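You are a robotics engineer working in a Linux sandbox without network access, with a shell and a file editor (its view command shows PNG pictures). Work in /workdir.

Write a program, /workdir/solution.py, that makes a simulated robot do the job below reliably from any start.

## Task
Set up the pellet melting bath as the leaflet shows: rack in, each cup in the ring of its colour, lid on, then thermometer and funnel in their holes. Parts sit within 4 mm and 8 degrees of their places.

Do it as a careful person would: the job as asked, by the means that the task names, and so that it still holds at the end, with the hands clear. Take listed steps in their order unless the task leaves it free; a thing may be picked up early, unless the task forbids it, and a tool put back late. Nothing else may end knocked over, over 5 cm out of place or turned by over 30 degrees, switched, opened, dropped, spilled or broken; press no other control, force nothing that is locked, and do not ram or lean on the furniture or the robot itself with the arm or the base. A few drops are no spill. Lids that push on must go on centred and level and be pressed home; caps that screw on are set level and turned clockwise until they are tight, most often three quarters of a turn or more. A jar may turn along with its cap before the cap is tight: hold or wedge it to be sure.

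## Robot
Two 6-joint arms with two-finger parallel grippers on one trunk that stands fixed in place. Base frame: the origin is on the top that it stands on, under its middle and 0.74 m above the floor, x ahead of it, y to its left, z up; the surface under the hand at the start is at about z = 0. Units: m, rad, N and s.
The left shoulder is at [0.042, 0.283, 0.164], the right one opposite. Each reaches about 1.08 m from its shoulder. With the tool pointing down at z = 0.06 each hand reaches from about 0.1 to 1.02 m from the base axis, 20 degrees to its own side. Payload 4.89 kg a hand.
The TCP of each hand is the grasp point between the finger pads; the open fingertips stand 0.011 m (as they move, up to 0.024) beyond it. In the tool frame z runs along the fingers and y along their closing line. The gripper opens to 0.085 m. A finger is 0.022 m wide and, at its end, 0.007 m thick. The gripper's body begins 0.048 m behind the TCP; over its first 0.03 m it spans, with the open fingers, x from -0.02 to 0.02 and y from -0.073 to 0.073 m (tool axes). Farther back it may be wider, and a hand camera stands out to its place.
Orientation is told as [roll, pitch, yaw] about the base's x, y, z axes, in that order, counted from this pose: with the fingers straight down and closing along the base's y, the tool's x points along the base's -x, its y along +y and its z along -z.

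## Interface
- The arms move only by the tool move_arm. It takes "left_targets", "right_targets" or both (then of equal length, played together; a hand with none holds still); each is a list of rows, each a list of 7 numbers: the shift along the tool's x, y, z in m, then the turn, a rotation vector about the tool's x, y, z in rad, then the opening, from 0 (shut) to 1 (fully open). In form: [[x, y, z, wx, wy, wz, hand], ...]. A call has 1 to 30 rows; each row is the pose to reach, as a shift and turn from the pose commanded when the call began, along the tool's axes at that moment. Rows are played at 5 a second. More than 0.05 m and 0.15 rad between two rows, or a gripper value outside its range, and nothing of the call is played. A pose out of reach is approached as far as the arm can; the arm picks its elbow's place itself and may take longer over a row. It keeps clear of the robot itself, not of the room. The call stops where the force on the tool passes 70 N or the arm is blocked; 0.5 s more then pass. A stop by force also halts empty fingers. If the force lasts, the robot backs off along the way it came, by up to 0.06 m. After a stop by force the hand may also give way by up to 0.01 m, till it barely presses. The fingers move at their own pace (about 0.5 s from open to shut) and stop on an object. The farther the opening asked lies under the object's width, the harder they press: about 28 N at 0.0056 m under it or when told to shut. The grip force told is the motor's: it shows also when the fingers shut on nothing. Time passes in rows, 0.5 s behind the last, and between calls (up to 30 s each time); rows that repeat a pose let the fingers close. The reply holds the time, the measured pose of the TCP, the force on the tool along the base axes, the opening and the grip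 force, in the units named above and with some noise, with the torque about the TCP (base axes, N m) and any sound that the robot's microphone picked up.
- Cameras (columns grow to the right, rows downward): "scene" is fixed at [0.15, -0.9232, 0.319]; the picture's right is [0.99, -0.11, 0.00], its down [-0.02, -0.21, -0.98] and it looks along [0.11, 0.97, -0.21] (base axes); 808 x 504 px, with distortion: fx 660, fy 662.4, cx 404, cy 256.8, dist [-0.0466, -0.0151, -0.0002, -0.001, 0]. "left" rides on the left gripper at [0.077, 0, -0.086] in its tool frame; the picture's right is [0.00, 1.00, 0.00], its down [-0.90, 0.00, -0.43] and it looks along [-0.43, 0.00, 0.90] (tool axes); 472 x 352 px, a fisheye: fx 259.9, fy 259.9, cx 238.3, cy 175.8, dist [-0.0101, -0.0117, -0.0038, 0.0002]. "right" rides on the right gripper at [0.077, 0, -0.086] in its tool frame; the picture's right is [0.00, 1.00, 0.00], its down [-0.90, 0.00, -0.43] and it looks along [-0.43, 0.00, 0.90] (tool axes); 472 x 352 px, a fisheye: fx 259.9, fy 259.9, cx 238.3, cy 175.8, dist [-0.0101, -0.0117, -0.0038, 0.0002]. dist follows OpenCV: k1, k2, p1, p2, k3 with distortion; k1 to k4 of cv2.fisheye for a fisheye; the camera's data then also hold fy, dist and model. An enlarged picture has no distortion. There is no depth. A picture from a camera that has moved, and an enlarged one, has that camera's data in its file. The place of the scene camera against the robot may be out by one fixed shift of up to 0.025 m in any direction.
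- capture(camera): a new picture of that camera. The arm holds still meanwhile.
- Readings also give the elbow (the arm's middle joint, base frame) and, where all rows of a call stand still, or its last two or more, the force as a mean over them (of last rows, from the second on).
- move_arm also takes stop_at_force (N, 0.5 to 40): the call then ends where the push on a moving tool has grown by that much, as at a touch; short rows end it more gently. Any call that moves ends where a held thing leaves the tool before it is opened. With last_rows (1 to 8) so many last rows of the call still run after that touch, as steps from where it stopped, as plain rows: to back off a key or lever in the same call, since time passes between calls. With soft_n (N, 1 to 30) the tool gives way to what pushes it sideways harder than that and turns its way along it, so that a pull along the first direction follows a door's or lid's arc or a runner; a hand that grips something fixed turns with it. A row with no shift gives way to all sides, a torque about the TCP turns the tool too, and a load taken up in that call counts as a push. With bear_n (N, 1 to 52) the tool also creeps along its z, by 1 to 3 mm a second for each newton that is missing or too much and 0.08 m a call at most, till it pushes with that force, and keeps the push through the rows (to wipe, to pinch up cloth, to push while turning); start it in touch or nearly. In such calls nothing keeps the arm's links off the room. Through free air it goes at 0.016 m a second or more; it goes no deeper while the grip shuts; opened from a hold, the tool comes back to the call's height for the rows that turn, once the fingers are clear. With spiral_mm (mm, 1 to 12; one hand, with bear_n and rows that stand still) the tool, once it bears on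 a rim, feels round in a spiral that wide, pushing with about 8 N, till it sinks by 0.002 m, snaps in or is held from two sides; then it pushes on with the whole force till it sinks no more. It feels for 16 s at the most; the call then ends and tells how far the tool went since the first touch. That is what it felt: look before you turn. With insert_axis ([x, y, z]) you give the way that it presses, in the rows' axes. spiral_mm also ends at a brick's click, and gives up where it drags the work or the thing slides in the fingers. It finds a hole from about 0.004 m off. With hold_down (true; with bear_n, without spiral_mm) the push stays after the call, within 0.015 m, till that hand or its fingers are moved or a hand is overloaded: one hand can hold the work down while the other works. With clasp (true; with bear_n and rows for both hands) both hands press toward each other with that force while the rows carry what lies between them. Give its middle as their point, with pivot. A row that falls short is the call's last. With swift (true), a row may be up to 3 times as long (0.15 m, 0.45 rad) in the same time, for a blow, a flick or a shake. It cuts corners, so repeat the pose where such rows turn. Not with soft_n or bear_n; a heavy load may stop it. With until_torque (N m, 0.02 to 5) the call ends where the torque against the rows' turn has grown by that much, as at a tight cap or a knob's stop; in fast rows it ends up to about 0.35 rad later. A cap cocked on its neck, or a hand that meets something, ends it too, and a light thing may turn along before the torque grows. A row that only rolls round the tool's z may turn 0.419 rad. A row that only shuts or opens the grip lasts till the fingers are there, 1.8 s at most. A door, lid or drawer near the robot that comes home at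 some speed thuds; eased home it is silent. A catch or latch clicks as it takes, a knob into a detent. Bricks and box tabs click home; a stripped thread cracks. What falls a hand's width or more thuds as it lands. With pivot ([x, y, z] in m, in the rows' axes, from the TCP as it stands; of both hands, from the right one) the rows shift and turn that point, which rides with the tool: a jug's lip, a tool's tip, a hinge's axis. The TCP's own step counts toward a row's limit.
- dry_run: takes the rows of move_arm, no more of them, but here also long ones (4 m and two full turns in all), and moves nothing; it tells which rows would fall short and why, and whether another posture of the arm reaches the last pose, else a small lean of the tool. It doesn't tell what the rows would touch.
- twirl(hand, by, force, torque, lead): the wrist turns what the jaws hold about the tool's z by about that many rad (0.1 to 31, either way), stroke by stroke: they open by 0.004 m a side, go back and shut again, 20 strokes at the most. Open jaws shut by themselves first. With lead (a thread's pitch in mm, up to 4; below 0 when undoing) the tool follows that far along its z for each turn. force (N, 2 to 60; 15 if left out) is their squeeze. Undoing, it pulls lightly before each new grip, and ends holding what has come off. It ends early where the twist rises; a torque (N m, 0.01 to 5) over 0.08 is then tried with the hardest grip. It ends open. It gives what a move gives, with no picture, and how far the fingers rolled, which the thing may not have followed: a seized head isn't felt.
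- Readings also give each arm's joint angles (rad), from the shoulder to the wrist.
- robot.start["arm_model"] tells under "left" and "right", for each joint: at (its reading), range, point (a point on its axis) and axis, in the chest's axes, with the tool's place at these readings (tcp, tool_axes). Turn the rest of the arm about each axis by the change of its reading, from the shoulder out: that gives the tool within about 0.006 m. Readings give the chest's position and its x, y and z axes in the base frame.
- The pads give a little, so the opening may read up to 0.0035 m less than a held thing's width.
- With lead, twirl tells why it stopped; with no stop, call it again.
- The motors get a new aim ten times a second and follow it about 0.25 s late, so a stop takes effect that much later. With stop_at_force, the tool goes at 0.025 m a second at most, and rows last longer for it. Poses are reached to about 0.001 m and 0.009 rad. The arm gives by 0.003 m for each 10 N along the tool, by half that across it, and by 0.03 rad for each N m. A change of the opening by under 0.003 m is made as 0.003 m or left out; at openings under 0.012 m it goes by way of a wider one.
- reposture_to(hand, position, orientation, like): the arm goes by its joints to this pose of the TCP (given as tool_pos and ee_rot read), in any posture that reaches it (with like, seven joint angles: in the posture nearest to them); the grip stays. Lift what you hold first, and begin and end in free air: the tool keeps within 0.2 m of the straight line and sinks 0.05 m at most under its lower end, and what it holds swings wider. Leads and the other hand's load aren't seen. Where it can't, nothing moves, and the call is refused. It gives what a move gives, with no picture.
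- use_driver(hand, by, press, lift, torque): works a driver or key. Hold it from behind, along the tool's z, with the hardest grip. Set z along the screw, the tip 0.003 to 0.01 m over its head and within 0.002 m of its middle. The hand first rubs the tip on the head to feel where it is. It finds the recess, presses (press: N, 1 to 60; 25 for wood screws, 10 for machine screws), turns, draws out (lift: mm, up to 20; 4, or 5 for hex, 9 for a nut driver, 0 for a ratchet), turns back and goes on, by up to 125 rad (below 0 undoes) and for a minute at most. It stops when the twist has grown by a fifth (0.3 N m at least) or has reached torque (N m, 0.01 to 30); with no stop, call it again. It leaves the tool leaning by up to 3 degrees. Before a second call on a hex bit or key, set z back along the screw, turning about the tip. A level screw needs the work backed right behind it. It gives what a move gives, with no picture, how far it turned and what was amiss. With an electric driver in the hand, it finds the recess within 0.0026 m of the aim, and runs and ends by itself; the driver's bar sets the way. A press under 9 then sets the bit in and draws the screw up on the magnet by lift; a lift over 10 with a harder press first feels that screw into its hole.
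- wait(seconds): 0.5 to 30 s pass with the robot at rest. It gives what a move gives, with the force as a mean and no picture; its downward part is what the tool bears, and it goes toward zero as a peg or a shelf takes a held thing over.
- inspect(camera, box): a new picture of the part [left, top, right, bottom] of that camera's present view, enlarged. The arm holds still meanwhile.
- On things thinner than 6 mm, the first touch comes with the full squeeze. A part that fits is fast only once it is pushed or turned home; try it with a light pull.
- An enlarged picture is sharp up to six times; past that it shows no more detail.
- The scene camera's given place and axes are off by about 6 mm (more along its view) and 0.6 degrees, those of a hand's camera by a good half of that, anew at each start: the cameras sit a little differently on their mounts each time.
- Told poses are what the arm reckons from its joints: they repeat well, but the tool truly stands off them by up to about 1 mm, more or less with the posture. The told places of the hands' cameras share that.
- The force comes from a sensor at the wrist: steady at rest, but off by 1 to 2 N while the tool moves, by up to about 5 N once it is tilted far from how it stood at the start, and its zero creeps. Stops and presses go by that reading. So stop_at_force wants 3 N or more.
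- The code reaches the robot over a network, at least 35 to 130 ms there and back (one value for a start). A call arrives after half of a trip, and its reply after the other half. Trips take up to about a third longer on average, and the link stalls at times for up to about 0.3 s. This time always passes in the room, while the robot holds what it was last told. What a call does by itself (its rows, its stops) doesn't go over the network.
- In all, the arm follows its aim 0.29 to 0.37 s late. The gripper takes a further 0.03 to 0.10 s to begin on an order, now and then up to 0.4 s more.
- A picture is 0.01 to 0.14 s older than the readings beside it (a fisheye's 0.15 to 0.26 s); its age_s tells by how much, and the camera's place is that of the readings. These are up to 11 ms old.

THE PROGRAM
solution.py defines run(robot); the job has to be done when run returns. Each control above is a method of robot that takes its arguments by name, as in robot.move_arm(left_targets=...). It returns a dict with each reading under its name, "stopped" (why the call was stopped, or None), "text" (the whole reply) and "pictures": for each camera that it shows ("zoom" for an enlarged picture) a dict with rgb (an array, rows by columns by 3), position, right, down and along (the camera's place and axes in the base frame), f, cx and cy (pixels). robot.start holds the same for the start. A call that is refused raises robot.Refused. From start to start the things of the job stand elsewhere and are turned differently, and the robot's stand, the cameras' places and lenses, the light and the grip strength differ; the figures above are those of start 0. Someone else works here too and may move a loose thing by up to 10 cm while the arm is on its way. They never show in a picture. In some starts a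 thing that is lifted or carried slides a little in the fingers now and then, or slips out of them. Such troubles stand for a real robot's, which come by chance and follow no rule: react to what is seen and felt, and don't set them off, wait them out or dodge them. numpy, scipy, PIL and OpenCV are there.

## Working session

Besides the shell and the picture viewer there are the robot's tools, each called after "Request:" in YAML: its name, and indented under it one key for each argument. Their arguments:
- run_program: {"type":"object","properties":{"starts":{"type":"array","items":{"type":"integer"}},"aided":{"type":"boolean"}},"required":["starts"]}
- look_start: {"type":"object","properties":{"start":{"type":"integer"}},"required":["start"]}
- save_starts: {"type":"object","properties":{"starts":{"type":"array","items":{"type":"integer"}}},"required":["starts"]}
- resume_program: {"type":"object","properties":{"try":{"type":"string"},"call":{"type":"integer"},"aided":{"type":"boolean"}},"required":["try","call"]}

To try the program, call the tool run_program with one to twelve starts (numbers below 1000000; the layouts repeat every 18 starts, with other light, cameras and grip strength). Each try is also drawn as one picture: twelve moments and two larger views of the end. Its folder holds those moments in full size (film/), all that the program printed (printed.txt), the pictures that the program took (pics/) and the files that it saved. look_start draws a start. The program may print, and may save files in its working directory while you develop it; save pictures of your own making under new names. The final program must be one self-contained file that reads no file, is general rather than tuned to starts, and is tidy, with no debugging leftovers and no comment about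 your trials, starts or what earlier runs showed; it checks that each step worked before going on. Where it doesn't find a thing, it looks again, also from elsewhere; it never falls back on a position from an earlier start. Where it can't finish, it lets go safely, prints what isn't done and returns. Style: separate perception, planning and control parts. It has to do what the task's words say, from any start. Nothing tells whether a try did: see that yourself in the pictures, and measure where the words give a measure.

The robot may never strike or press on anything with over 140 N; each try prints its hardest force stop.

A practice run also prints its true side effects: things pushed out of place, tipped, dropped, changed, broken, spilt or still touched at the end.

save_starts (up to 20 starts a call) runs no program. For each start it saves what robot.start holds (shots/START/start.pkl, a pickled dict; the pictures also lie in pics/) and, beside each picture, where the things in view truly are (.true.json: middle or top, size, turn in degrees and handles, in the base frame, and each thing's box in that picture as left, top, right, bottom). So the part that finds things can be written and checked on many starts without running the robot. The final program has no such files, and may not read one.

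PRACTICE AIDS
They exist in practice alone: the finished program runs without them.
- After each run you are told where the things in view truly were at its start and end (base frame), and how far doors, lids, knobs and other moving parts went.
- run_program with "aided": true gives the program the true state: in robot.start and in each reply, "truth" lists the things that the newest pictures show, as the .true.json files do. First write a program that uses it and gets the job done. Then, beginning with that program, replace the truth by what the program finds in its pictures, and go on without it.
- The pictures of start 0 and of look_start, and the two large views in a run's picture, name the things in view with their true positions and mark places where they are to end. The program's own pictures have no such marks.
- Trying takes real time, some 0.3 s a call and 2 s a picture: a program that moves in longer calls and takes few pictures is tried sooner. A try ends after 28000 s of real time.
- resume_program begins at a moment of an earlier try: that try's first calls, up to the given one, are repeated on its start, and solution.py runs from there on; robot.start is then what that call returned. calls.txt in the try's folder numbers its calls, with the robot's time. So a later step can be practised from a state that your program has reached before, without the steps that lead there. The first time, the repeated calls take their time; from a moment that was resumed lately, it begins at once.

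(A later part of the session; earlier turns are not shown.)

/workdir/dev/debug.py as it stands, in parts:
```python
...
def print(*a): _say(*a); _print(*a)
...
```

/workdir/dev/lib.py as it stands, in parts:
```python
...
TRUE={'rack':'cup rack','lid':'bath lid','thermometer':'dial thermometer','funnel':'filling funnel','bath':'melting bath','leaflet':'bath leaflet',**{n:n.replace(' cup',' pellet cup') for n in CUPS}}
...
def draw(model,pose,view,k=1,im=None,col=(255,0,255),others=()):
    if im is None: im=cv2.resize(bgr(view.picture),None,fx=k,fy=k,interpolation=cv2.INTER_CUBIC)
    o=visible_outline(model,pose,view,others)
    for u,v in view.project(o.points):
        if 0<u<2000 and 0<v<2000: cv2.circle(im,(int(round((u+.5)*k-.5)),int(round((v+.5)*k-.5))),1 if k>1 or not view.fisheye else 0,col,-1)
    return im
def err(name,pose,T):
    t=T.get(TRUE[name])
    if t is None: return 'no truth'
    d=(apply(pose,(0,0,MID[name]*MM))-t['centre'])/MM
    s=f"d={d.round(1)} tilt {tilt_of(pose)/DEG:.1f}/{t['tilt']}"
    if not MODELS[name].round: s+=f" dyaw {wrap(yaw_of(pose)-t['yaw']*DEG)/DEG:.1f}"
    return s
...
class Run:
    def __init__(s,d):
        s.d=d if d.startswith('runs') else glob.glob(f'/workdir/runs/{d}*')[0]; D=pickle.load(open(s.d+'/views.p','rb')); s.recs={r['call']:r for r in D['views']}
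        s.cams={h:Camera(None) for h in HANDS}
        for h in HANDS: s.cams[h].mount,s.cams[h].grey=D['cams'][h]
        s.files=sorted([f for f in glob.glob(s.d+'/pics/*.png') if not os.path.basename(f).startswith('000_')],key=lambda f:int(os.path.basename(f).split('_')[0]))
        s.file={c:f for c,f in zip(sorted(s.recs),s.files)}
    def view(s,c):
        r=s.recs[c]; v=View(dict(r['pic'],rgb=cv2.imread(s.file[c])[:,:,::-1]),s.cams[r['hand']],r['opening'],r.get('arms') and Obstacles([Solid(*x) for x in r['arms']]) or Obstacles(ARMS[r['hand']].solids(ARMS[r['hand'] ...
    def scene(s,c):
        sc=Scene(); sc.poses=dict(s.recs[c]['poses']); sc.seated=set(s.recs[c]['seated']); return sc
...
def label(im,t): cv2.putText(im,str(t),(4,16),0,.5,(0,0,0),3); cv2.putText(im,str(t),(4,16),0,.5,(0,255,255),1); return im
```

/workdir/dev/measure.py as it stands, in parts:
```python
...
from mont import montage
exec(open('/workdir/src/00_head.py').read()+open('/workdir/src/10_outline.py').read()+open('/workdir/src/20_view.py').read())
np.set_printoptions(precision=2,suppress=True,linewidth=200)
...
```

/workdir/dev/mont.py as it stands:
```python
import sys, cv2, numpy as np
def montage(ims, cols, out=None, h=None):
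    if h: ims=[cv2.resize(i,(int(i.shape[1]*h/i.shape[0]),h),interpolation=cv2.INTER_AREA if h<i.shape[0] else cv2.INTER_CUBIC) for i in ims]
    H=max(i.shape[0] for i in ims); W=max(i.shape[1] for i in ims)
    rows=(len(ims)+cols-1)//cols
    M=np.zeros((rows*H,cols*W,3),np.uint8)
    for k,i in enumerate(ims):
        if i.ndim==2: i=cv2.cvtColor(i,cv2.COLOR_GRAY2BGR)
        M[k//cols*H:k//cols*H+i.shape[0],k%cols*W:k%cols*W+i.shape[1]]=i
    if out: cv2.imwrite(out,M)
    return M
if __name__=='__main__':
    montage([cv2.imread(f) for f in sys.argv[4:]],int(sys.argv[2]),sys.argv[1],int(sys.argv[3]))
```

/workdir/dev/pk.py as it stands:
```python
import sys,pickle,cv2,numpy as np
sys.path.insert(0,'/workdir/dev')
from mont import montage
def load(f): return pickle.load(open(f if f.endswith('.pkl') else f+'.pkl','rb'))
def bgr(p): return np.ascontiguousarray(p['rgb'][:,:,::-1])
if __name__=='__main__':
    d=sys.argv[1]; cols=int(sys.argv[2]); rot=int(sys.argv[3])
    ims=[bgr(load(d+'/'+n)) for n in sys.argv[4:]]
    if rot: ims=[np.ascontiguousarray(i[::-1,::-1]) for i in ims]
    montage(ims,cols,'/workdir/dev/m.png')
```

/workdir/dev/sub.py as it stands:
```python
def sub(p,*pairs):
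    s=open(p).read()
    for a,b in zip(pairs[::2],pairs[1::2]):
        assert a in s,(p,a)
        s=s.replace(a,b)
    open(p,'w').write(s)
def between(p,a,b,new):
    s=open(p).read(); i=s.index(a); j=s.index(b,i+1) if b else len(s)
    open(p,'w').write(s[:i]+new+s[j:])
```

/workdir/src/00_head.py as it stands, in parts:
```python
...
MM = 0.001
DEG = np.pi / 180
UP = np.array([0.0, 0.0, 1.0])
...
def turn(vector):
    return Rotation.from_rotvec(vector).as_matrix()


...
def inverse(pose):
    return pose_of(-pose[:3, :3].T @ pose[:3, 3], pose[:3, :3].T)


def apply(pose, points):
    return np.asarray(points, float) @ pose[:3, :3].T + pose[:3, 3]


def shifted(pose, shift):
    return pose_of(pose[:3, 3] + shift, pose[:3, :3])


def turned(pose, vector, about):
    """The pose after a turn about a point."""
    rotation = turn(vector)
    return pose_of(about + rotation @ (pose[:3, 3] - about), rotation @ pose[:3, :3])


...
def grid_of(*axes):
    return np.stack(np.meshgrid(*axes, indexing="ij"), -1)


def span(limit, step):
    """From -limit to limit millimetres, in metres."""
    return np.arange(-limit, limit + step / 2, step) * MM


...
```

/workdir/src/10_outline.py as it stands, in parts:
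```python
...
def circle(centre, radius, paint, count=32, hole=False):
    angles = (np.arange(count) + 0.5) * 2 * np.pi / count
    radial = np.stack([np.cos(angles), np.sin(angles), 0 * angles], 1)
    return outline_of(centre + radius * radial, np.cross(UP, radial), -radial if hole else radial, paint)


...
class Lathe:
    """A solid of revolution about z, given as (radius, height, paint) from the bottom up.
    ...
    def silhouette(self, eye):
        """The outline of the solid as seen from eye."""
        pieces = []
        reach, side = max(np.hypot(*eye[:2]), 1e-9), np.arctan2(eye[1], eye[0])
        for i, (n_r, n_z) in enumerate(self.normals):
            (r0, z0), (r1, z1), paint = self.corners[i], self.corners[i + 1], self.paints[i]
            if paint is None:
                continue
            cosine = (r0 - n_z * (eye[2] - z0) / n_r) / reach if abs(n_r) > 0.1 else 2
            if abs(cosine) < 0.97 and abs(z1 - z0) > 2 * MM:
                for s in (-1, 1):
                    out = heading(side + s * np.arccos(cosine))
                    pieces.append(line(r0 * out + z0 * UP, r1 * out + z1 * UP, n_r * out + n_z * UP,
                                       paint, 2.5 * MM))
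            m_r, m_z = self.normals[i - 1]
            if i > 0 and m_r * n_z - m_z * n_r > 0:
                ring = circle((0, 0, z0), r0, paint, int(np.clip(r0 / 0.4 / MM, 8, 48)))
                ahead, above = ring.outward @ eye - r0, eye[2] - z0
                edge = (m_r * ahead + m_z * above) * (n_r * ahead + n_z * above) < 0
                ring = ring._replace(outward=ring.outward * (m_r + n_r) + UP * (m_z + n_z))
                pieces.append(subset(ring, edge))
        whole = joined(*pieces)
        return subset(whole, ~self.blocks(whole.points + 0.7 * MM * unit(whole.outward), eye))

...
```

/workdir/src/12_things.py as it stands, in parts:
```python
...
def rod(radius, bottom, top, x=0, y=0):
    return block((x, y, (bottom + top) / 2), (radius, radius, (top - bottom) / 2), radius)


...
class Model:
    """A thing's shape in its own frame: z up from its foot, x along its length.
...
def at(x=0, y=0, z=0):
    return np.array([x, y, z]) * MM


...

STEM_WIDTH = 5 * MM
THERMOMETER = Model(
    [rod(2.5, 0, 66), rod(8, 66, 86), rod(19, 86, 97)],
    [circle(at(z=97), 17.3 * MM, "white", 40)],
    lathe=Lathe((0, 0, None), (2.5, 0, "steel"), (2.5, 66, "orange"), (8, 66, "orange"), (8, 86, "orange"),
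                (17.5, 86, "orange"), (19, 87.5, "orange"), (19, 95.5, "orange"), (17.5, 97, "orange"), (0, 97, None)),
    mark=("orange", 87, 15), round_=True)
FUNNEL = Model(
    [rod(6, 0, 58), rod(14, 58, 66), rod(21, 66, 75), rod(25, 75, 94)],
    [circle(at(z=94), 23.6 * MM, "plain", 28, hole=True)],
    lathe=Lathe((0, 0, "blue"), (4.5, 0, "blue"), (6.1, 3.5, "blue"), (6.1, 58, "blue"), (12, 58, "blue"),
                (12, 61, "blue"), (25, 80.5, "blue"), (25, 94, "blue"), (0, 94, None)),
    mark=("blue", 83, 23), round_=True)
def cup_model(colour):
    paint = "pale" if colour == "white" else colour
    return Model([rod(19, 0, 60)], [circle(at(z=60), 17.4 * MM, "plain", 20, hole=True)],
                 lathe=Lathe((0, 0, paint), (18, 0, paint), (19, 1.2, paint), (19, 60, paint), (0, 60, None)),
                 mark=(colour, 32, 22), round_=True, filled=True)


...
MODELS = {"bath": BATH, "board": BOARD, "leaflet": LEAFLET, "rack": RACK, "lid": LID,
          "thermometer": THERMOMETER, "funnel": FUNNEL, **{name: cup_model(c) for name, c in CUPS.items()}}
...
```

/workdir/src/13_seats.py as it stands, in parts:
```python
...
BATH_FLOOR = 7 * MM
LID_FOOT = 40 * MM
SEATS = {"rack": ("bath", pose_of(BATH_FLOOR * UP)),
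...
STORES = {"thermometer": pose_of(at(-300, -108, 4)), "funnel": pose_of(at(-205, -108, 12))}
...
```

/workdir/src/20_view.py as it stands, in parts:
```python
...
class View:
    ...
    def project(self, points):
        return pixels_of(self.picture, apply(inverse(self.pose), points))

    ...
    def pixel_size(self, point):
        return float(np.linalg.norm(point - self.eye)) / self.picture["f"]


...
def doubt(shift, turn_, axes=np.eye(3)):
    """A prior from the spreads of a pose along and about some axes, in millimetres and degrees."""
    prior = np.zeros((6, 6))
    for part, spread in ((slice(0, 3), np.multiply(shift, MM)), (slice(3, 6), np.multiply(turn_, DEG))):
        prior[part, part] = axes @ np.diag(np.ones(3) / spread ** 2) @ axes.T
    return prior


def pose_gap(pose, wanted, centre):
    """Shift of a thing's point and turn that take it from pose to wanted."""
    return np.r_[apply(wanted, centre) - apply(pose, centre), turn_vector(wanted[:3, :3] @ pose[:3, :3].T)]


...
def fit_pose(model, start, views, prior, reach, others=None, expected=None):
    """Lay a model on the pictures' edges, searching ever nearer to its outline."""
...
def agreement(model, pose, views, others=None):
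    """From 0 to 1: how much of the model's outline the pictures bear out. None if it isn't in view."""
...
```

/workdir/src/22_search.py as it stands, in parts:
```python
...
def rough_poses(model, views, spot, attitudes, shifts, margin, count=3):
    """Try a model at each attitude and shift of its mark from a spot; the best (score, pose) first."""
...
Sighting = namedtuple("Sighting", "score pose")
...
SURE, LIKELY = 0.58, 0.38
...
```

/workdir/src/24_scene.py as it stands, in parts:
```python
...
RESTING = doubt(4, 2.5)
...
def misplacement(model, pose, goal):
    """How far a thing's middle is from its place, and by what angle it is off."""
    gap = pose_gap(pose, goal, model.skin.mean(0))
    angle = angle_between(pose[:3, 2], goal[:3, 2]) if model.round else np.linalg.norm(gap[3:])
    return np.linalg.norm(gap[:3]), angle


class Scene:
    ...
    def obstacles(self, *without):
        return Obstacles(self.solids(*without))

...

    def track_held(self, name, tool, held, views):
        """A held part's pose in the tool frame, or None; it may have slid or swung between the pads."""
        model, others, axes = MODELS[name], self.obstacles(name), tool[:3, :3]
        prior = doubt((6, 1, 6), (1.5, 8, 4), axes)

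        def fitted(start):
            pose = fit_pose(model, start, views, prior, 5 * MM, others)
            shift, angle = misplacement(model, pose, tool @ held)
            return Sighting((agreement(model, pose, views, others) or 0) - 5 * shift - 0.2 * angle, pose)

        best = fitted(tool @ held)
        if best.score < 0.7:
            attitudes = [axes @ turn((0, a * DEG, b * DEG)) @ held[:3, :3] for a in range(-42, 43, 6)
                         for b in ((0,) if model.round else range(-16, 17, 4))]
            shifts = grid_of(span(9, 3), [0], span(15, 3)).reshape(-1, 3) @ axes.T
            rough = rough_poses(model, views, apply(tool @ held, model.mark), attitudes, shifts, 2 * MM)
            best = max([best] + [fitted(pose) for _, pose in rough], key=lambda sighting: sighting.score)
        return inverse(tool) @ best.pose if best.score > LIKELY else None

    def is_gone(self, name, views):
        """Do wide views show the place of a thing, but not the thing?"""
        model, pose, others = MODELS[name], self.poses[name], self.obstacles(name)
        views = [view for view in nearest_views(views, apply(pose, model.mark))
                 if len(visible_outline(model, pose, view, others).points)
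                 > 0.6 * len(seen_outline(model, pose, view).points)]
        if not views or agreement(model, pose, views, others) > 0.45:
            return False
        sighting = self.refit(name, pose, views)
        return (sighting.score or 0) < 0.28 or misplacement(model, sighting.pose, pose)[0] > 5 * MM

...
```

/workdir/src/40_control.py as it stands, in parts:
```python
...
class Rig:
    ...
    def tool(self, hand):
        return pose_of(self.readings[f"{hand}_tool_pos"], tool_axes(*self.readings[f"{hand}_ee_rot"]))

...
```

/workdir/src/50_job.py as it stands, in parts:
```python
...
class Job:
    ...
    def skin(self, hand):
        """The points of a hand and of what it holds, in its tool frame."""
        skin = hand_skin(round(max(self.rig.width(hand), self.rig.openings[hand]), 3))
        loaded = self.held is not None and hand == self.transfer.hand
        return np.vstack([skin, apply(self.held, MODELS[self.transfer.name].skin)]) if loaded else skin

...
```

View /workdir/dev/m.png

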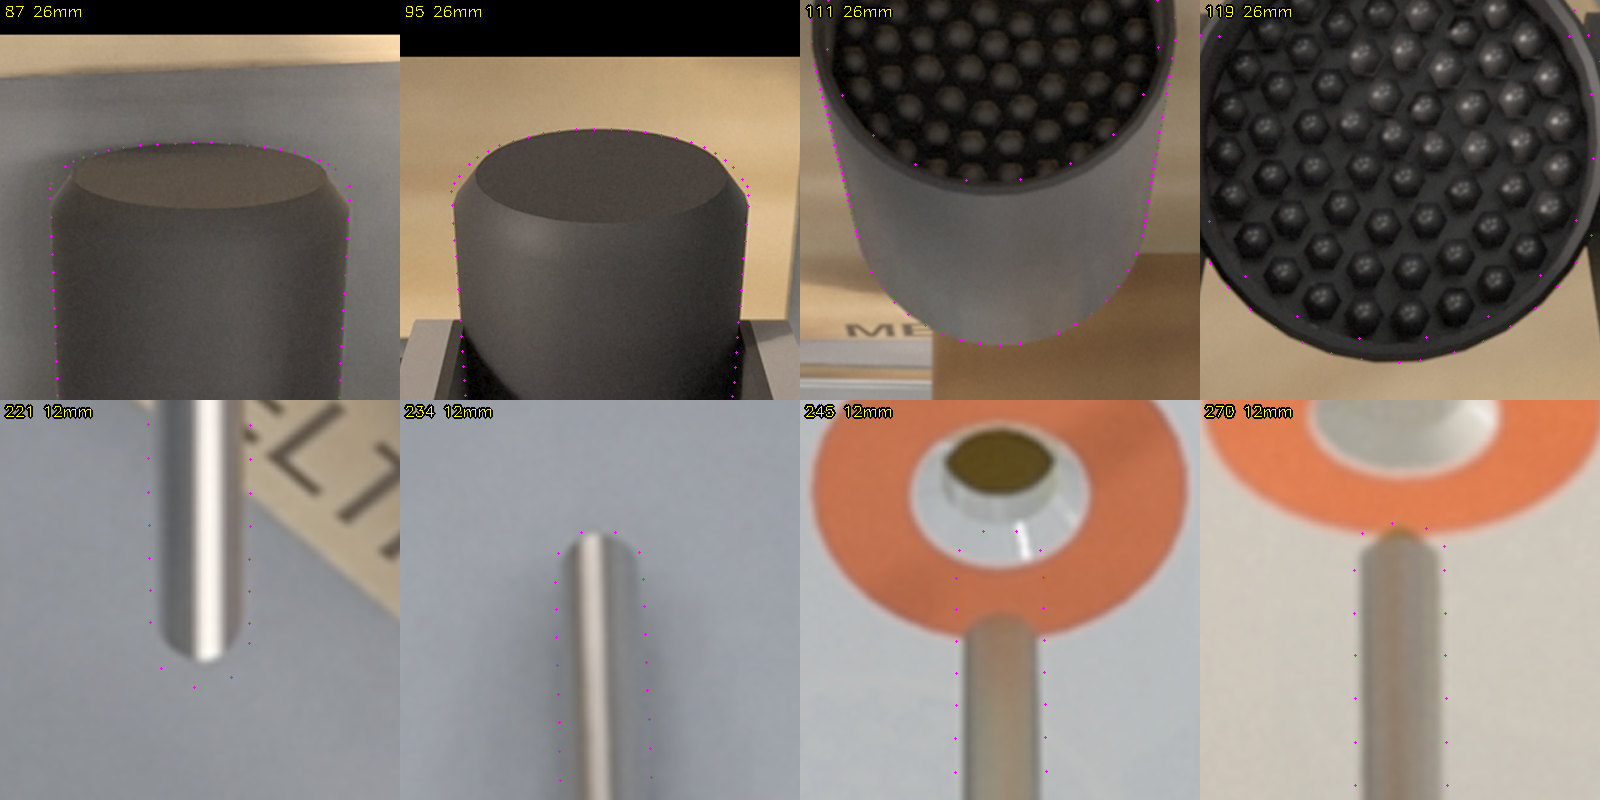

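```bash
cd /workdir; export OMP_NUM_THREADS=1 OPENBLAS_NUM_THREADS=1; cat > /tmp/e.py <<'E'
exec(open('/workdir/dev/sub.py').read())
sub('src/12_things.py','STEM_WIDTH = 5 * MM','STEM_WIDTH = 4.4 * MM',
'''    lathe=Lathe((0, 0, None), (2.5, 0, "steel"), (2.5, 66, "orange"), (8, 66, "orange"), (8, 86, "orange"),
                (17.5, 86, "orange"), (19, 87.5, "orange"), (19, 95.5, "orange"), (17.5, 97, "orange"), (0, 97, None)),''',
'''    lathe=Lathe((0, 0, None), (1.1, 0.2, "plain"), (2.2, 2, "plain"), (2.2, 3.9, "steel"), (2.2, 66, "orange"),
                (8, 66, "orange"), (8, 86, "orange"), (17.5, 86, "orange"), (19, 87.5, "orange"),
                (19, 95.5, "orange"), (17.5, 97, "orange"), (0, 97, None)),''',
'[rod(2.5, 0, 66)','[rod(2.2, 0, 66)',
'circle(at(z=60), 17.4 * MM','circle(at(z=60), 17.6 * MM','(18, 0, paint), (19, 1.2, paint)','(16, 0, paint), (19, 4.5, paint)')
sub('src/10_outline.py','np.clip(r0 / 0.4 / MM, 8, 48)','np.clip(r0 / 0.4 / MM, 16, 48)')
sub('src/13_seats.py','LID_FOOT = 40 * MM','LID_FOOT = 41.5 * MM')
between('src/24_scene.py','    def track_held','    def is_gone','''    def track_held(self, name, tool, held, view, swing_):
        """A held part's pose in the tool frame, or None. It may have slid, and swung by some degrees."""
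        model, others, axes, before = MODELS[name], self.obstacles(name), tool[:3, :3], tool @ held

        def best_from(starts, spread):
            prior = doubt((4, 1, 4), (0.5, spread, spread / 2), axes)
            poses = [fit_pose(model, start, [view], prior, 3 * MM, others) for start in starts]
            costs = [np.dot((4, 0.3), misplacement(model, pose, before)) for pose in poses]
            return max((Sighting((agreement(model, pose, [view], others) or 0) - cost, pose)
                        for pose, cost in zip(poses, costs)), key=lambda sighting: sighting.score)

        best = best_from([turned(shifted(before, -slide * UP), angle * DEG * axes[:, 1], tool[:3, 3])
                          for slide in (0, 5 * MM) for angle in np.arange(-(swing_ // 2), swing_ // 2 + 1) * 2.5],
                         swing_)
        if best.score < SURE:
            attitudes = [axes @ turn((0, a * DEG, b * DEG)) @ held[:3, :3] for a in range(-42, 43, 6)
                         for b in ((0,) if model.round else range(-16, 17, 4))]
            shifts = grid_of(span(9, 3), [0], span(15, 3)).reshape(-1, 3) @ axes.T
            rough = rough_poses(model, [view], apply(before, model.mark), attitudes, shifts, 2 * MM)
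            other = best_from([pose for _, pose in rough], 5)
            best = other if other.score > best.score + 0.1 else best
        return inverse(tool) @ best.pose if best.score > 0.3 else None

''')
E
python /tmp/e.py; cat > dev/held.py <<'E'
exec(open('/workdir/dev/lib.py').read())
rng=np.random.default_rng(0)
runs=sys.argv[1].split(','); pat=sys.argv[2] if len(sys.argv)>2 else ''
for r in [g for p in runs for g in sorted(glob.glob(f'/workdir/runs/{p}*'))]:
    R=Run(os.path.basename(r)+'/'); prev=None
    for c,rec in R.recs.items():
        n=rec['name']
        if rec['held'] is None: prev=None
        if rec['held'] is not None and rec['why'][-1]=='look_at_load' and pat in n:
            v=R.view(c); sc=R.scene(c); tool=rec['tool']; h0=rec['held'] if prev is None else prev
            t=time.time(); h=sc.track_held(n,tool,h0,v,4 if prev is None and n in STORES else 1 if prev is None else .3); t=time.time()-t
            if h is None: print(r[-8:],c,n,'NONE'); continue
            g=pose_gap(h0,h,MODELS[n].mark); prev=h
            print(r[-8:],c,n,'%.2f'%agreement(MODELS[n],tool@h,[v],sc.obstacles(n)),(g[:3]/MM).round(1),(g[3:]/DEG).round(1),err(n,tool@h,rec['truth']),'%.1fs'%t)
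E
sed -i "s#glob.glob(f'/workdir/runs/{d}\*')\[0\]#(glob.glob(f'/workdir/runs/{d}') or glob.glob(f'/workdir/runs/{d}*'))[0]#" dev/lib.py; python dev/held.py 010 ther; python dev/held.py 010 black
```

```text
0_start0 221 thermometer 0.70 [ 0.6 -0.2  0.1] [-0.  -0.1 -0.8] d=[-0.1 -0.1  0.2] tilt 79.2/79 0.3s
0_start0 223 thermometer 0.59 [-0.1 -0.4  0.1] [0.  0.1 0. ] d=[ 0.  -0.2  0. ] tilt 79.2/79 0.1s
0_start0 225 thermometer 0.61 [-0.3  0.3 -0. ] [0. 0. 0.] d=[ 0.1 -0.5  0.2] tilt 79.8/80 0.1s
0_start0 242 thermometer 0.67 [ 0.2 -0.7 -0.8] [-0.   2.9  0.2] d=[-1.6  0.1  0.4] tilt 2.6/0 0.3s
0_start0 245 thermometer 0.67 [-0.7  0.1  1. ] [-0.   0.1  0. ] d=[-0.8 -0.8 -0.2] tilt 0.3/3 0.1s
_start11 45 thermometer 0.47 [-0.2 -0.7 -0.1] [-0.   0.  -0.5] d=[-0.7 -0.1  0.1] tilt 79.2/79 0.4s
_start11 47 thermometer 0.33 [ 0.3  0.1 -0.2] [ 0.1 -0.   0. ] d=[0.1 0.1 0.1] tilt 80.0/80 0.2s
0_start7 267 thermometer 0.74 [ 1.1  0.3 -2.7] [-0.  -3.  -0.8] d=[0.  0.2 0.3] tilt 3.0/3 0.3s
0_start7 270 thermometer 0.75 [-0.1  0.3 -0.1] [ 0.  0. -0.] d=[-0.3  0.3  0.1] tilt 1.1/1 0.1s
0_start0 108 black cup 0.70 [ 0.3 -0.4 -0.1] [-0.   0.7  0. ] d=[ 1.  -0.2 -0.3] tilt 0.8/0 0.0s
0_start0 111 black cup 0.77 [ 0.4 -0.  -0.6] [ 0.2 -0.3 -0. ] d=[ 0.5 -0.1  0.4] tilt 1.5/1 0.0s
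_start10 176 black cup 0.77 [ 0.3  0.2 -0.6] [0.  0.3 0. ] d=[-0.4 -0.2  0.4] tilt 0.4/0 0.0s
_start10 179 black cup 0.74 [ 0.4 -0.4  0.2] [-0.   0.1  0. ] d=[-0.6  0.2  0. ] tilt 1.3/1 0.0s
_start11 153 black cup 0.84 [ 0.5 -0.6 -0.7] [-0.1 -0.1 -0. ] d=[-0.2 -0.6  0.8] tilt 0.4/0 0.0s
_start11 156 black cup 0.75 [ 0.2  0.4 -0.3] [-0.1 -0.2 -0. ] d=[-0.  -0.5  1. ] tilt 0.4/1 0.0s
_start11 158 black cup 0.78 [ 0.4 -0.3  0.1] [-0.1  0.  -0. ] d=[-0.7 -0.2  0.6] tilt 4.2/4 0.0s
_start11 160 black cup 0.77 [-0.4 -0.1 -0.2] [0.1 0.1 0. ] d=[-0.4  0.1  1. ] tilt 0.9/1 0.0s
_start11 162 black cup 0.74 [0.1 0.2 0.6] [-0.1 -0.2 -0. ] d=[-1.1 -0.  -0. ] tilt 6.2/7 0.0s
0_start7 95 black cup 0.90 [ 0.9 -1.  -1.2] [ 0.  -0.2 -0. ] d=[-0.8 -0.6  0.6] tilt 90.0/90 0.0s
0_start7 97 black cup 0.86 [-0.1 -0.1  0. ] [ 0. -0. -0.] d=[-0.9 -1.3  0.4] tilt 88.9/89 0.0s
0_start7 99 black cup 0.91 [-0.2 -0.   0.3] [-0. -0.  0.] d=[-0.9 -1.4  1.2] tilt 88.4/88 0.0s
0_start7 101 black cup 0.90 [ 0.2  0.  -0.2] [ 0. -0. -0.] d=[-1.3 -1.5  1.2] tilt 89.0/89 0.0s
0_start7 119 black cup 0.84 [ 0.2 -0.1  0.3] [-0. -0. -0.] d=[-0.5  0.3 -0.6] tilt 0.4/0 0.0s
0_start7 121 black cup 0.86 [-0.4 -0.1  0.4] [-0. -0. -0.] d=[-0.6 -0.1 -0.7] tilt 2.3/2 0.0s
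0_start7 123 black cup 0.86 [-0.1  0.3 -0.1] [ 0. -0.  0.] d=[-0.2  0.3 -0.7] tilt 3.4/3 0.0s
0_start7 125 black cup 0.86 [ 0.1 -0.3 -0.2] [-0. -0. -0.] d=[-0.2 -0.3 -0.6] tilt 2.3/2 0.0s
0_start7 141 black cup 0.45 [ 0.7 -0.1 -1. ] [-0.   0.1 -0. ] d=[-1.4 -0.5  0.7] tilt 0.4/0 0.1s
0_start7 144 black cup 0.56 [-0.  -0.1 -0.2] [0. 0. 0.] d=[-1.  -0.6  1.2] tilt 1.1/1 0.1s
0_start7 146 black cup 0.51 [-0.   0.2  0.2] [-0.1  0.  -0. ] d=[-0.9 -0.3  0.9] tilt 1.1/1 0.1s
0_start7 149 black cup 0.56 [-0.1 -0.4 -0.3] [ 0.1 -0.  -0. ] d=[-0.9 -0.6  0.6] tilt 9.8/10 0.1s
0_start7 151 black cup 0.64 [0.3 0.3 0.4] [-0.1  0.  -0. ] d=[-0.9 -1.1  0.5] tilt 1.5/2 0.0s
0_start7 180 black cup 0.46 [ 0.7 -1.1 -1.1] [-0.2  0.1  0. ] d=[-1.  -0.1  1.2] tilt 0.5/0 0.1s
0_start7 183 black cup 0.56 [-0.2 -0.   0.4] [ 0.1  0.1 -0. ] d=[-1.  -0.4  0.2] tilt 1.0/1 0.1s
0_start7 185 black cup 0.58 [ 0.1  0.3 -0. ] [ 0.1 -0.   0. ] d=[-0.7 -0.1  0.9] tilt 1.4/1 0.1s
0_start7 187 black cup 0.60 [ 0.1 -0.2 -0.1] [ 0.  0. -0.] d=[-0.9 -0.3  0.9] tilt 1.4/1 0.0s
```

```bash
cd /workdir; export OMP_NUM_THREADS=1 OPENBLAS_NUM_THREADS=1; cat > dev/t2.py <<'E'
exec(open('/workdir/dev/lib.py').read())
R=Run('010_start0'); c=242; v=R.view(c); rec=v.rec; n='thermometer'; m=MODELS[n]; tool=rec['tool']; ax=tool[:3,:3]; o=R.scene(c).obstacles(n); ims=[]
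print(rec['truth'][TRUE[n]])
for a in np.arange(-4,5,1.):
    best=None
    for s in (0,2.5,5):
        st=turned(shifted(tool@rec['held'],-s*MM*UP),a*DEG*ax[:,1],tool[:3,3])
        p=fit_pose(m,st,[v],doubt((4,1,4),(.5,.02,1),ax),3*MM,o); sc=agreement(m,p,[v],o)
        if best is None or sc>best[0]: best=(sc,p)
    print(a,'%.3f'%best[0],err(n,best[1],rec['truth']))
    if a in(0,3): ims.append(label(draw(m,best[1],v,2),a))
montage(ims,2,'/workdir/dev/m.png')
E
python dev/t2.py
```

```text
{'name': 'dial thermometer', 'centre': [0.346, -0.027, 0.156], 'size': [0.038, 0.038, 0.097], 'yaw': 146.0, 'tilt': 0, 'foot_top_z': [0.107, 0.205]}
-4.0 0.543 d=[-1.4 -0.1  4.3] tilt 4.4/0
-3.0 0.511 d=[ 1.  -2.5  0.1] tilt 3.4/0
-2.0 0.571 d=[ 1.  -2.6  0.4] tilt 2.3/0
-1.0 0.593 d=[ 0.2 -1.8  0.6] tilt 1.3/0
0.0 0.632 d=[-0.7 -0.9  0.8] tilt 0.3/0
1.0 0.628 d=[-0.  -1.5 -0. ] tilt 0.6/0
2.0 0.579 d=[-1.2 -0.3  0.5] tilt 1.6/0
3.0 0.666 d=[-1.5 -0.   0.3] tilt 2.6/0
4.0 0.669 d=[-0.1 -1.4 -1.4] tilt 3.6/0
```

View /workdir/dev/m.png

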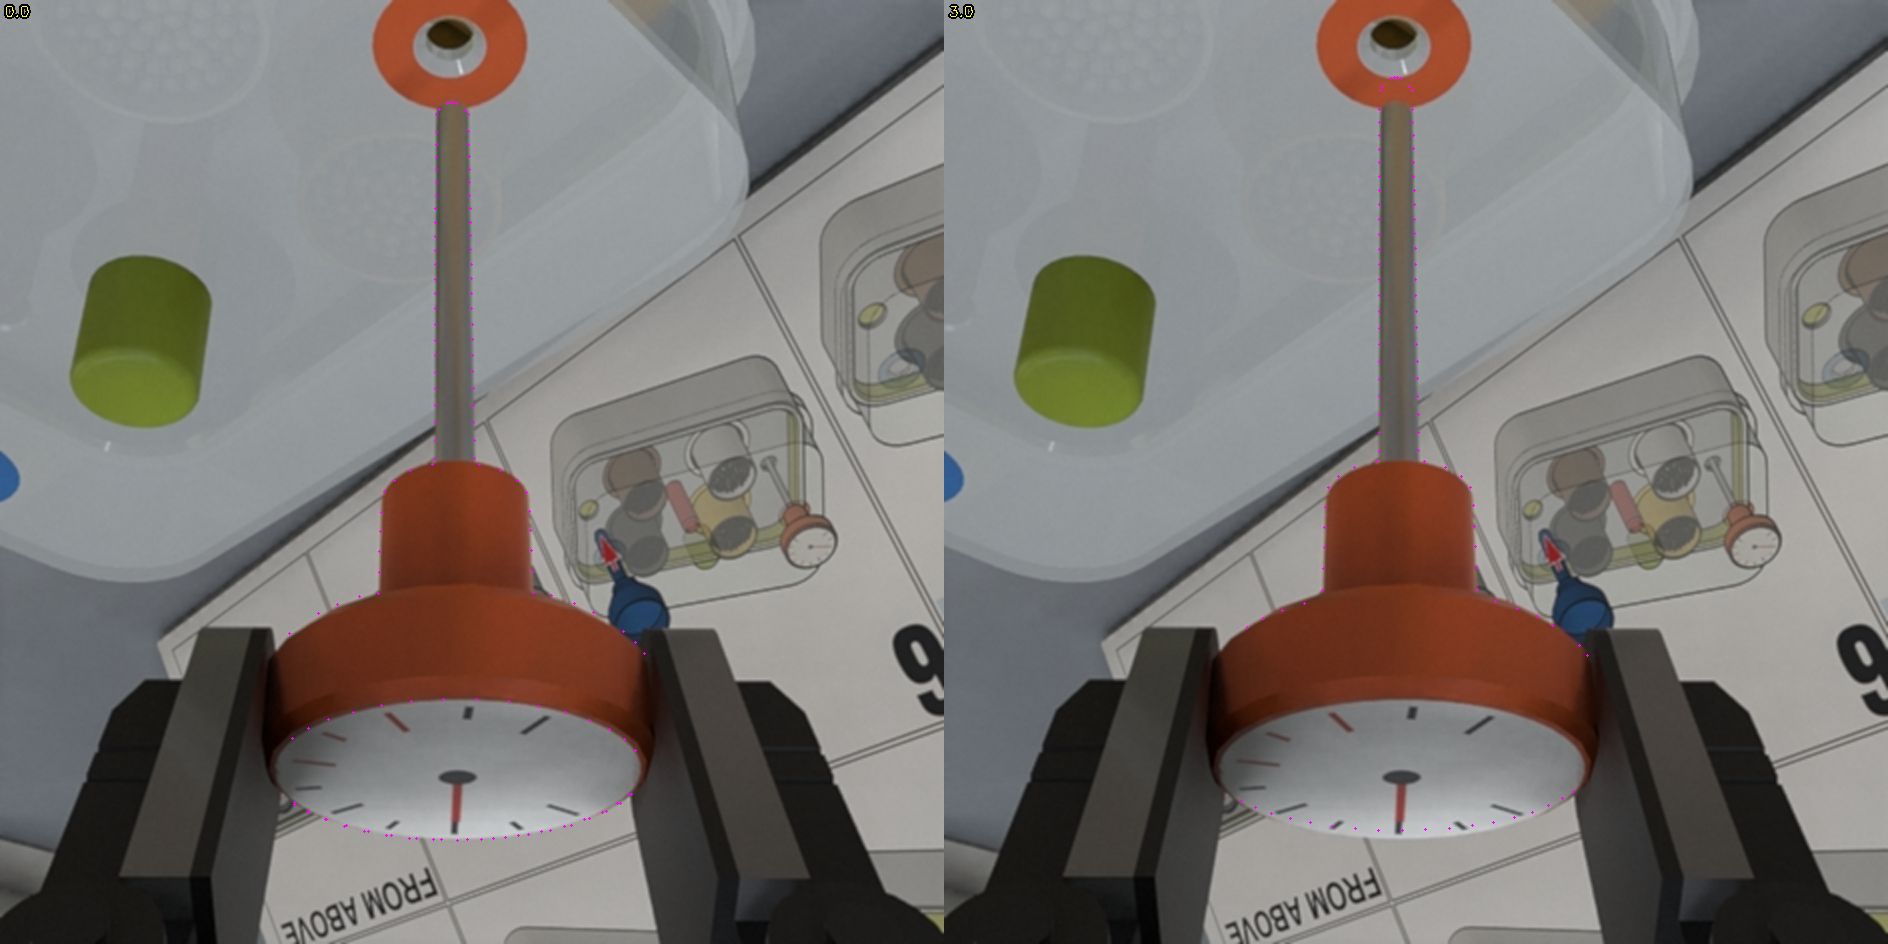

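```bash
cd /workdir; export OMP_NUM_THREADS=1 OPENBLAS_NUM_THREADS=1; cat > dev/meas8.py <<'E'
exec(open('/workdir/dev/lib.py').read())
which=sys.argv[1]; cases=[]
for r in ('009_start4','010_start0','010_start7','010_start10','010_start11'):
  try:
    R=Run(r)
    for c,rec in R.recs.items():
        if which in rec['poses'] and rec['pic'].get('model')!='fisheye' and rec['why'][-1] in('look_at_load','confirm','study'):
            v=R.view(c); p=rec['poses'][which]; m=MODELS[which]
            if np.linalg.norm(v.project(apply(p,m.skin.mean(0)))-np.array(v.size)/2)<90 and v.pixel_size(p[:3,3])<.6*MM:
                o=R.scene(c).obstacles(which); p=fit_pose(m,p,[v],RESTING,3*MM,o); s=agreement(m,p,[v],o)
                if (s or 0)>.45: cases.append((v,p,o))
  except Exception as e: print(r,e)
print(len(cases))
if which=='thermometer':
    P=dict(rs=2.2,zc=66,rc=8,zh=86,ca=1.5,cb=1.5,cc=1.5,cd=1.5,rd=17.3,zd=97,hub=2.,tip=.2,zt=97)
    def mk(P):
        g=type('g',(),P); globals()['STEM_WIDTH']=2*g.rs*MM
        return Model(THERMOMETER.solids,[circle(at(z=g.zd),g.rd*MM,'white',40),circle(at(z=g.zd+.5),g.hub*MM,'plain',10)],lathe=Lathe((0,0,None),(1.1,g.tip,'plain'),(g.rs,g.tip+1.8,'plain'),(g.rs,g.tip+3.7,'steel'),(g.rs,g.zc,'orange'),(g.rc,g.zc,'orange'),(g.rc,g.zh,'orange'),(19-g.ca,g.zh,'orange'),(19,g.zh+g.cb,'orange'),(19,g.zt-g.cd,'orange'),(19-g.cc,g.zt,'orange'),(0,g.zt,None)),mark=('orange',87,15),round_=True)
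else:
    P=dict(r0=4.5,z1=3.5,rs=6.1,zc=58,rc=12,zd=61,ze=80.5,R=25,ri=23.6)
    def mk(P):
        g=type('g',(),P)
        return Model(FUNNEL.solids,[circle(at(z=94),g.ri*MM,'plain',28,hole=True)],lathe=Lathe((0,0,'blue'),(g.r0,0,'blue'),(g.rs,g.z1,'blue'),(g.rs,g.zc,'blue'),(g.rc,g.zc,'blue'),(g.rc,g.zd,'blue'),(g.R,g.ze,'blue'),(g.R,94,'blue'),(0,94,None)),mark=('blue',83,23),round_=True)
def sc(P):
    m=mk(P); return np.mean([agreement(m,fit_pose(m,p,[v],RESTING,1.5*MM,o),[v],o) for v,p,o in cases])
b=sc(P); print(b)
for st in (.6,.3):
    for k in P:
        if k=='zd': continue
        for d in (st,-st):
            ok=False
            while True:
                Q=dict(P); Q[k]+=d*(.3 if k=='rs' else 1); s=sc(Q)
                if s>b+.0007: P,b,ok=Q,s,True
                else: break
            if ok: break
    print(b,{k:round(x,2) for k,x in P.items()},flush=True)
E
(timeout 560 python dev/meas8.py thermometer > /tmp/a.txt 2>&1 &  timeout 560 python dev/meas8.py funnel > /tmp/b.txt 2>&1; wait); cat /tmp/a.txt /tmp/b.txt
```

```text
20
0.6669801200727015
0.6733748258929172 {'rs': 2.2, 'zc': 66, 'rc': 8, 'zh': 86, 'ca': 2.1, 'cb': 2.1, 'cc': 1.5, 'cd': 1.5, 'rd': 17.3, 'zd': 97, 'hub': 2.0, 'tip': 0.8, 'zt': 97}
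0.6806649149819218 {'rs': 2.11, 'zc': 66.3, 'rc': 8, 'zh': 86, 'ca': 2.1, 'cb': 2.1, 'cc': 1.5, 'cd': 1.5, 'rd': 17.3, 'zd': 97, 'hub': 1.7, 'tip': 0.8, 'zt': 97}
4
0.6508929288933347
0.6591578110852656 {'r0': 5.7, 'z1': 3.5, 'rs': 6.1, 'zc': 58, 'rc': 12, 'zd': 61, 'ze': 79.9, 'R': 25, 'ri': 23.6}
0.6619160952547517 {'r0': 5.7, 'z1': 3.5, 'rs': 6.19, 'zc': 58, 'rc': 12, 'zd': 61, 'ze': 79.9, 'R': 25, 'ri': 23.6}
```

```bash
cd /workdir; sed -n 248,253p runs/010_start7/calls.txt; grep -n "^25[0-3] " runs/010_start7/moves.txt; cat > solution.py <<'E'
def run(robot):
    s=robot.start; print(s['right_tool_pos'],s['right_gripper_width'])
    g=14/85
    for f in (10,20,32,45):
        r=robot.move_arm(right_targets=[[0,0,0,0,0,0,g]]*8,bear_n=f)
        print(f,r['right_tool_pos'],r['right_contact_force'],r['stopped'],r.get('heard'))
    r=robot.move_arm(right_targets=[[0,0,0,0,0,0,.5]]*3)
    r=robot.move_arm(right_targets=[[0,0,-.03*k,0,0,0,.5] for k in (1,2,3)])
    r=robot.capture(camera='right'); print([t for t in r['truth'] if 'bath' in t['name']])
E
```

```text
248 491.9 s capture
249 493.9 s move_arm
250 493.9 s capture
251 496.5 s move_arm
252 497.8 s move_arm
253 500.3 s move_arm
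151:251 right rows=9 g=14.0 {'stop_at_force': 6} -> [0.3441, -0.2054, 0.1229] [0.005, 0.004, -0.007] w=0.0216 gf=36.3 F=[-0.4, -0.7, 1.7] stopped in row 9 (right hand): the force on the tool changed by as much as was asked; the commanded pose now lies on the row's line, as far along as the tool got 
152:252 right rows=2 g=32.0 {} -> [0.344, -0.2054, 0.1229] [0.005, 0.004, -0.007] w=0.0316 gf=0.0 F=[-0.5, -0.3, 1.0] None 
153:253 right rows=9 g=32.0 {} -> [0.3448, -0.2056, 0.1928] [0.005, 0.004, -0.007] w=0.0316 gf=0.0 F=[-0.7, -0.9, 0.1] None 
```

Request:
resume_program:
  try: "010_start7"
  call: 251
  aided: true

```text
start 7: the program ran to its end; ended at 510 s after 7 calls; force stops 0; side effects: none; picture: runs/011_start7/film.png
truly, at the start (base frame, m): cup rack middle [0.379, 0.019, 0.043], turned -54.0 degrees; white pellet cup middle [0.215, -0.389, 0.039], turned -36.0 degrees; brown pellet cup middle [0.215, -0.085, 0.039], turned -168.0 degrees; yellow pellet cup middle [0.219, -0.194, 0.039], turned -62.0 degrees; black pellet cup middle [0.159, -0.279, 0.019], turned 90.0 degrees; bath lid middle [0.346, -0.45, 0.042], turned -90.0 degrees; dial thermometer middle [0.2, 0.137, 0.015], turned 135.0 degrees; filling funnel middle [0.238, 0.0, 0.068], turned -90.0 degrees; bath leaflet middle [0.591, -0.21, 0.133], turned -90.0 degrees; melting bath middle [0.346, -0.205, 0.033], turned -90.0 degrees; bath board middle [0.31, -0.205, 0.04], turned -90.0 degrees; red-jointed horn segment middle [0.413, -0.631, 0.026], turned -109.0 degrees; red-jointed horn segment middle [0.324, -0.669, 0.027], turned -62.0 degrees
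truly, at the end (base frame, m): cup rack middle [0.346, -0.205, 0.05], turned -90.0 degrees; white pellet cup middle [0.318, -0.169, 0.046], turned 129.0 degrees; brown pellet cup middle [0.318, -0.241, 0.046], turned 163.0 degrees; yellow pellet cup middle [0.373, -0.17, 0.046], turned -77.0 degrees; bath lid middle [0.346, -0.205, 0.083], turned -90.0 degrees; dial thermometer middle [0.2, 0.137, 0.015], turned 135.0 degrees; filling funnel middle [0.238, 0.0, 0.068], turned -90.0 degrees; melting bath middle [0.347, -0.205, 0.033], turned -90.0 degrees; bath board middle [0.31, -0.205, 0.04], turned -90.0 degrees; bath leaflet middle [0.591, -0.21, 0.133], turned -90.0 degrees
[0.3443, -0.2054, 0.1229] 0.0216
10 [0.3445, -0.2054, 0.1229] [-1.8, -0.3, 7.5] None None
20 [0.3447, -0.2053, 0.1229] [-4.7, -1.7, 17.2] None None
32 [0.3447, -0.2051, 0.1231] [-8.7, -2.8, 31.6] None None
45 [0.346, -0.2051, 0.1165] [-5.9, -5.3, 41.0] None None
[{'name': 'bath lid', 'centre': [0.346, -0.205, 0.083], 'size': [0.206, 0.138, 0.065], 'yaw': -90.0, 'tilt': 0, 'foot_top_z': [0.05, 0.115]}, {'name': 'melting bath', 'centre': [0.347, -0.205, 0.033], 'size': [0.196, 0.128, 0.048], 'yaw': -90.0, 'tilt': 0, 'foot_top_z': [0.009, 0.057]}, {'name': 'bath board', 'centre': [0.31, -0.205, 0.04], 'size': [0.72, 0.22, 0.079], 'yaw': -90.0, 'tilt': 0, 'foot_top_z': [0.0, 0.079]}, {'name': 'bath leaflet', 'centre': [0.591, -0.21, 0.133], 'size': [0.42, 0.193, 0.265], 'yaw': -90.0, 'tilt': 0, 'foot_top_z': [0.0, 0.265]}]
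```

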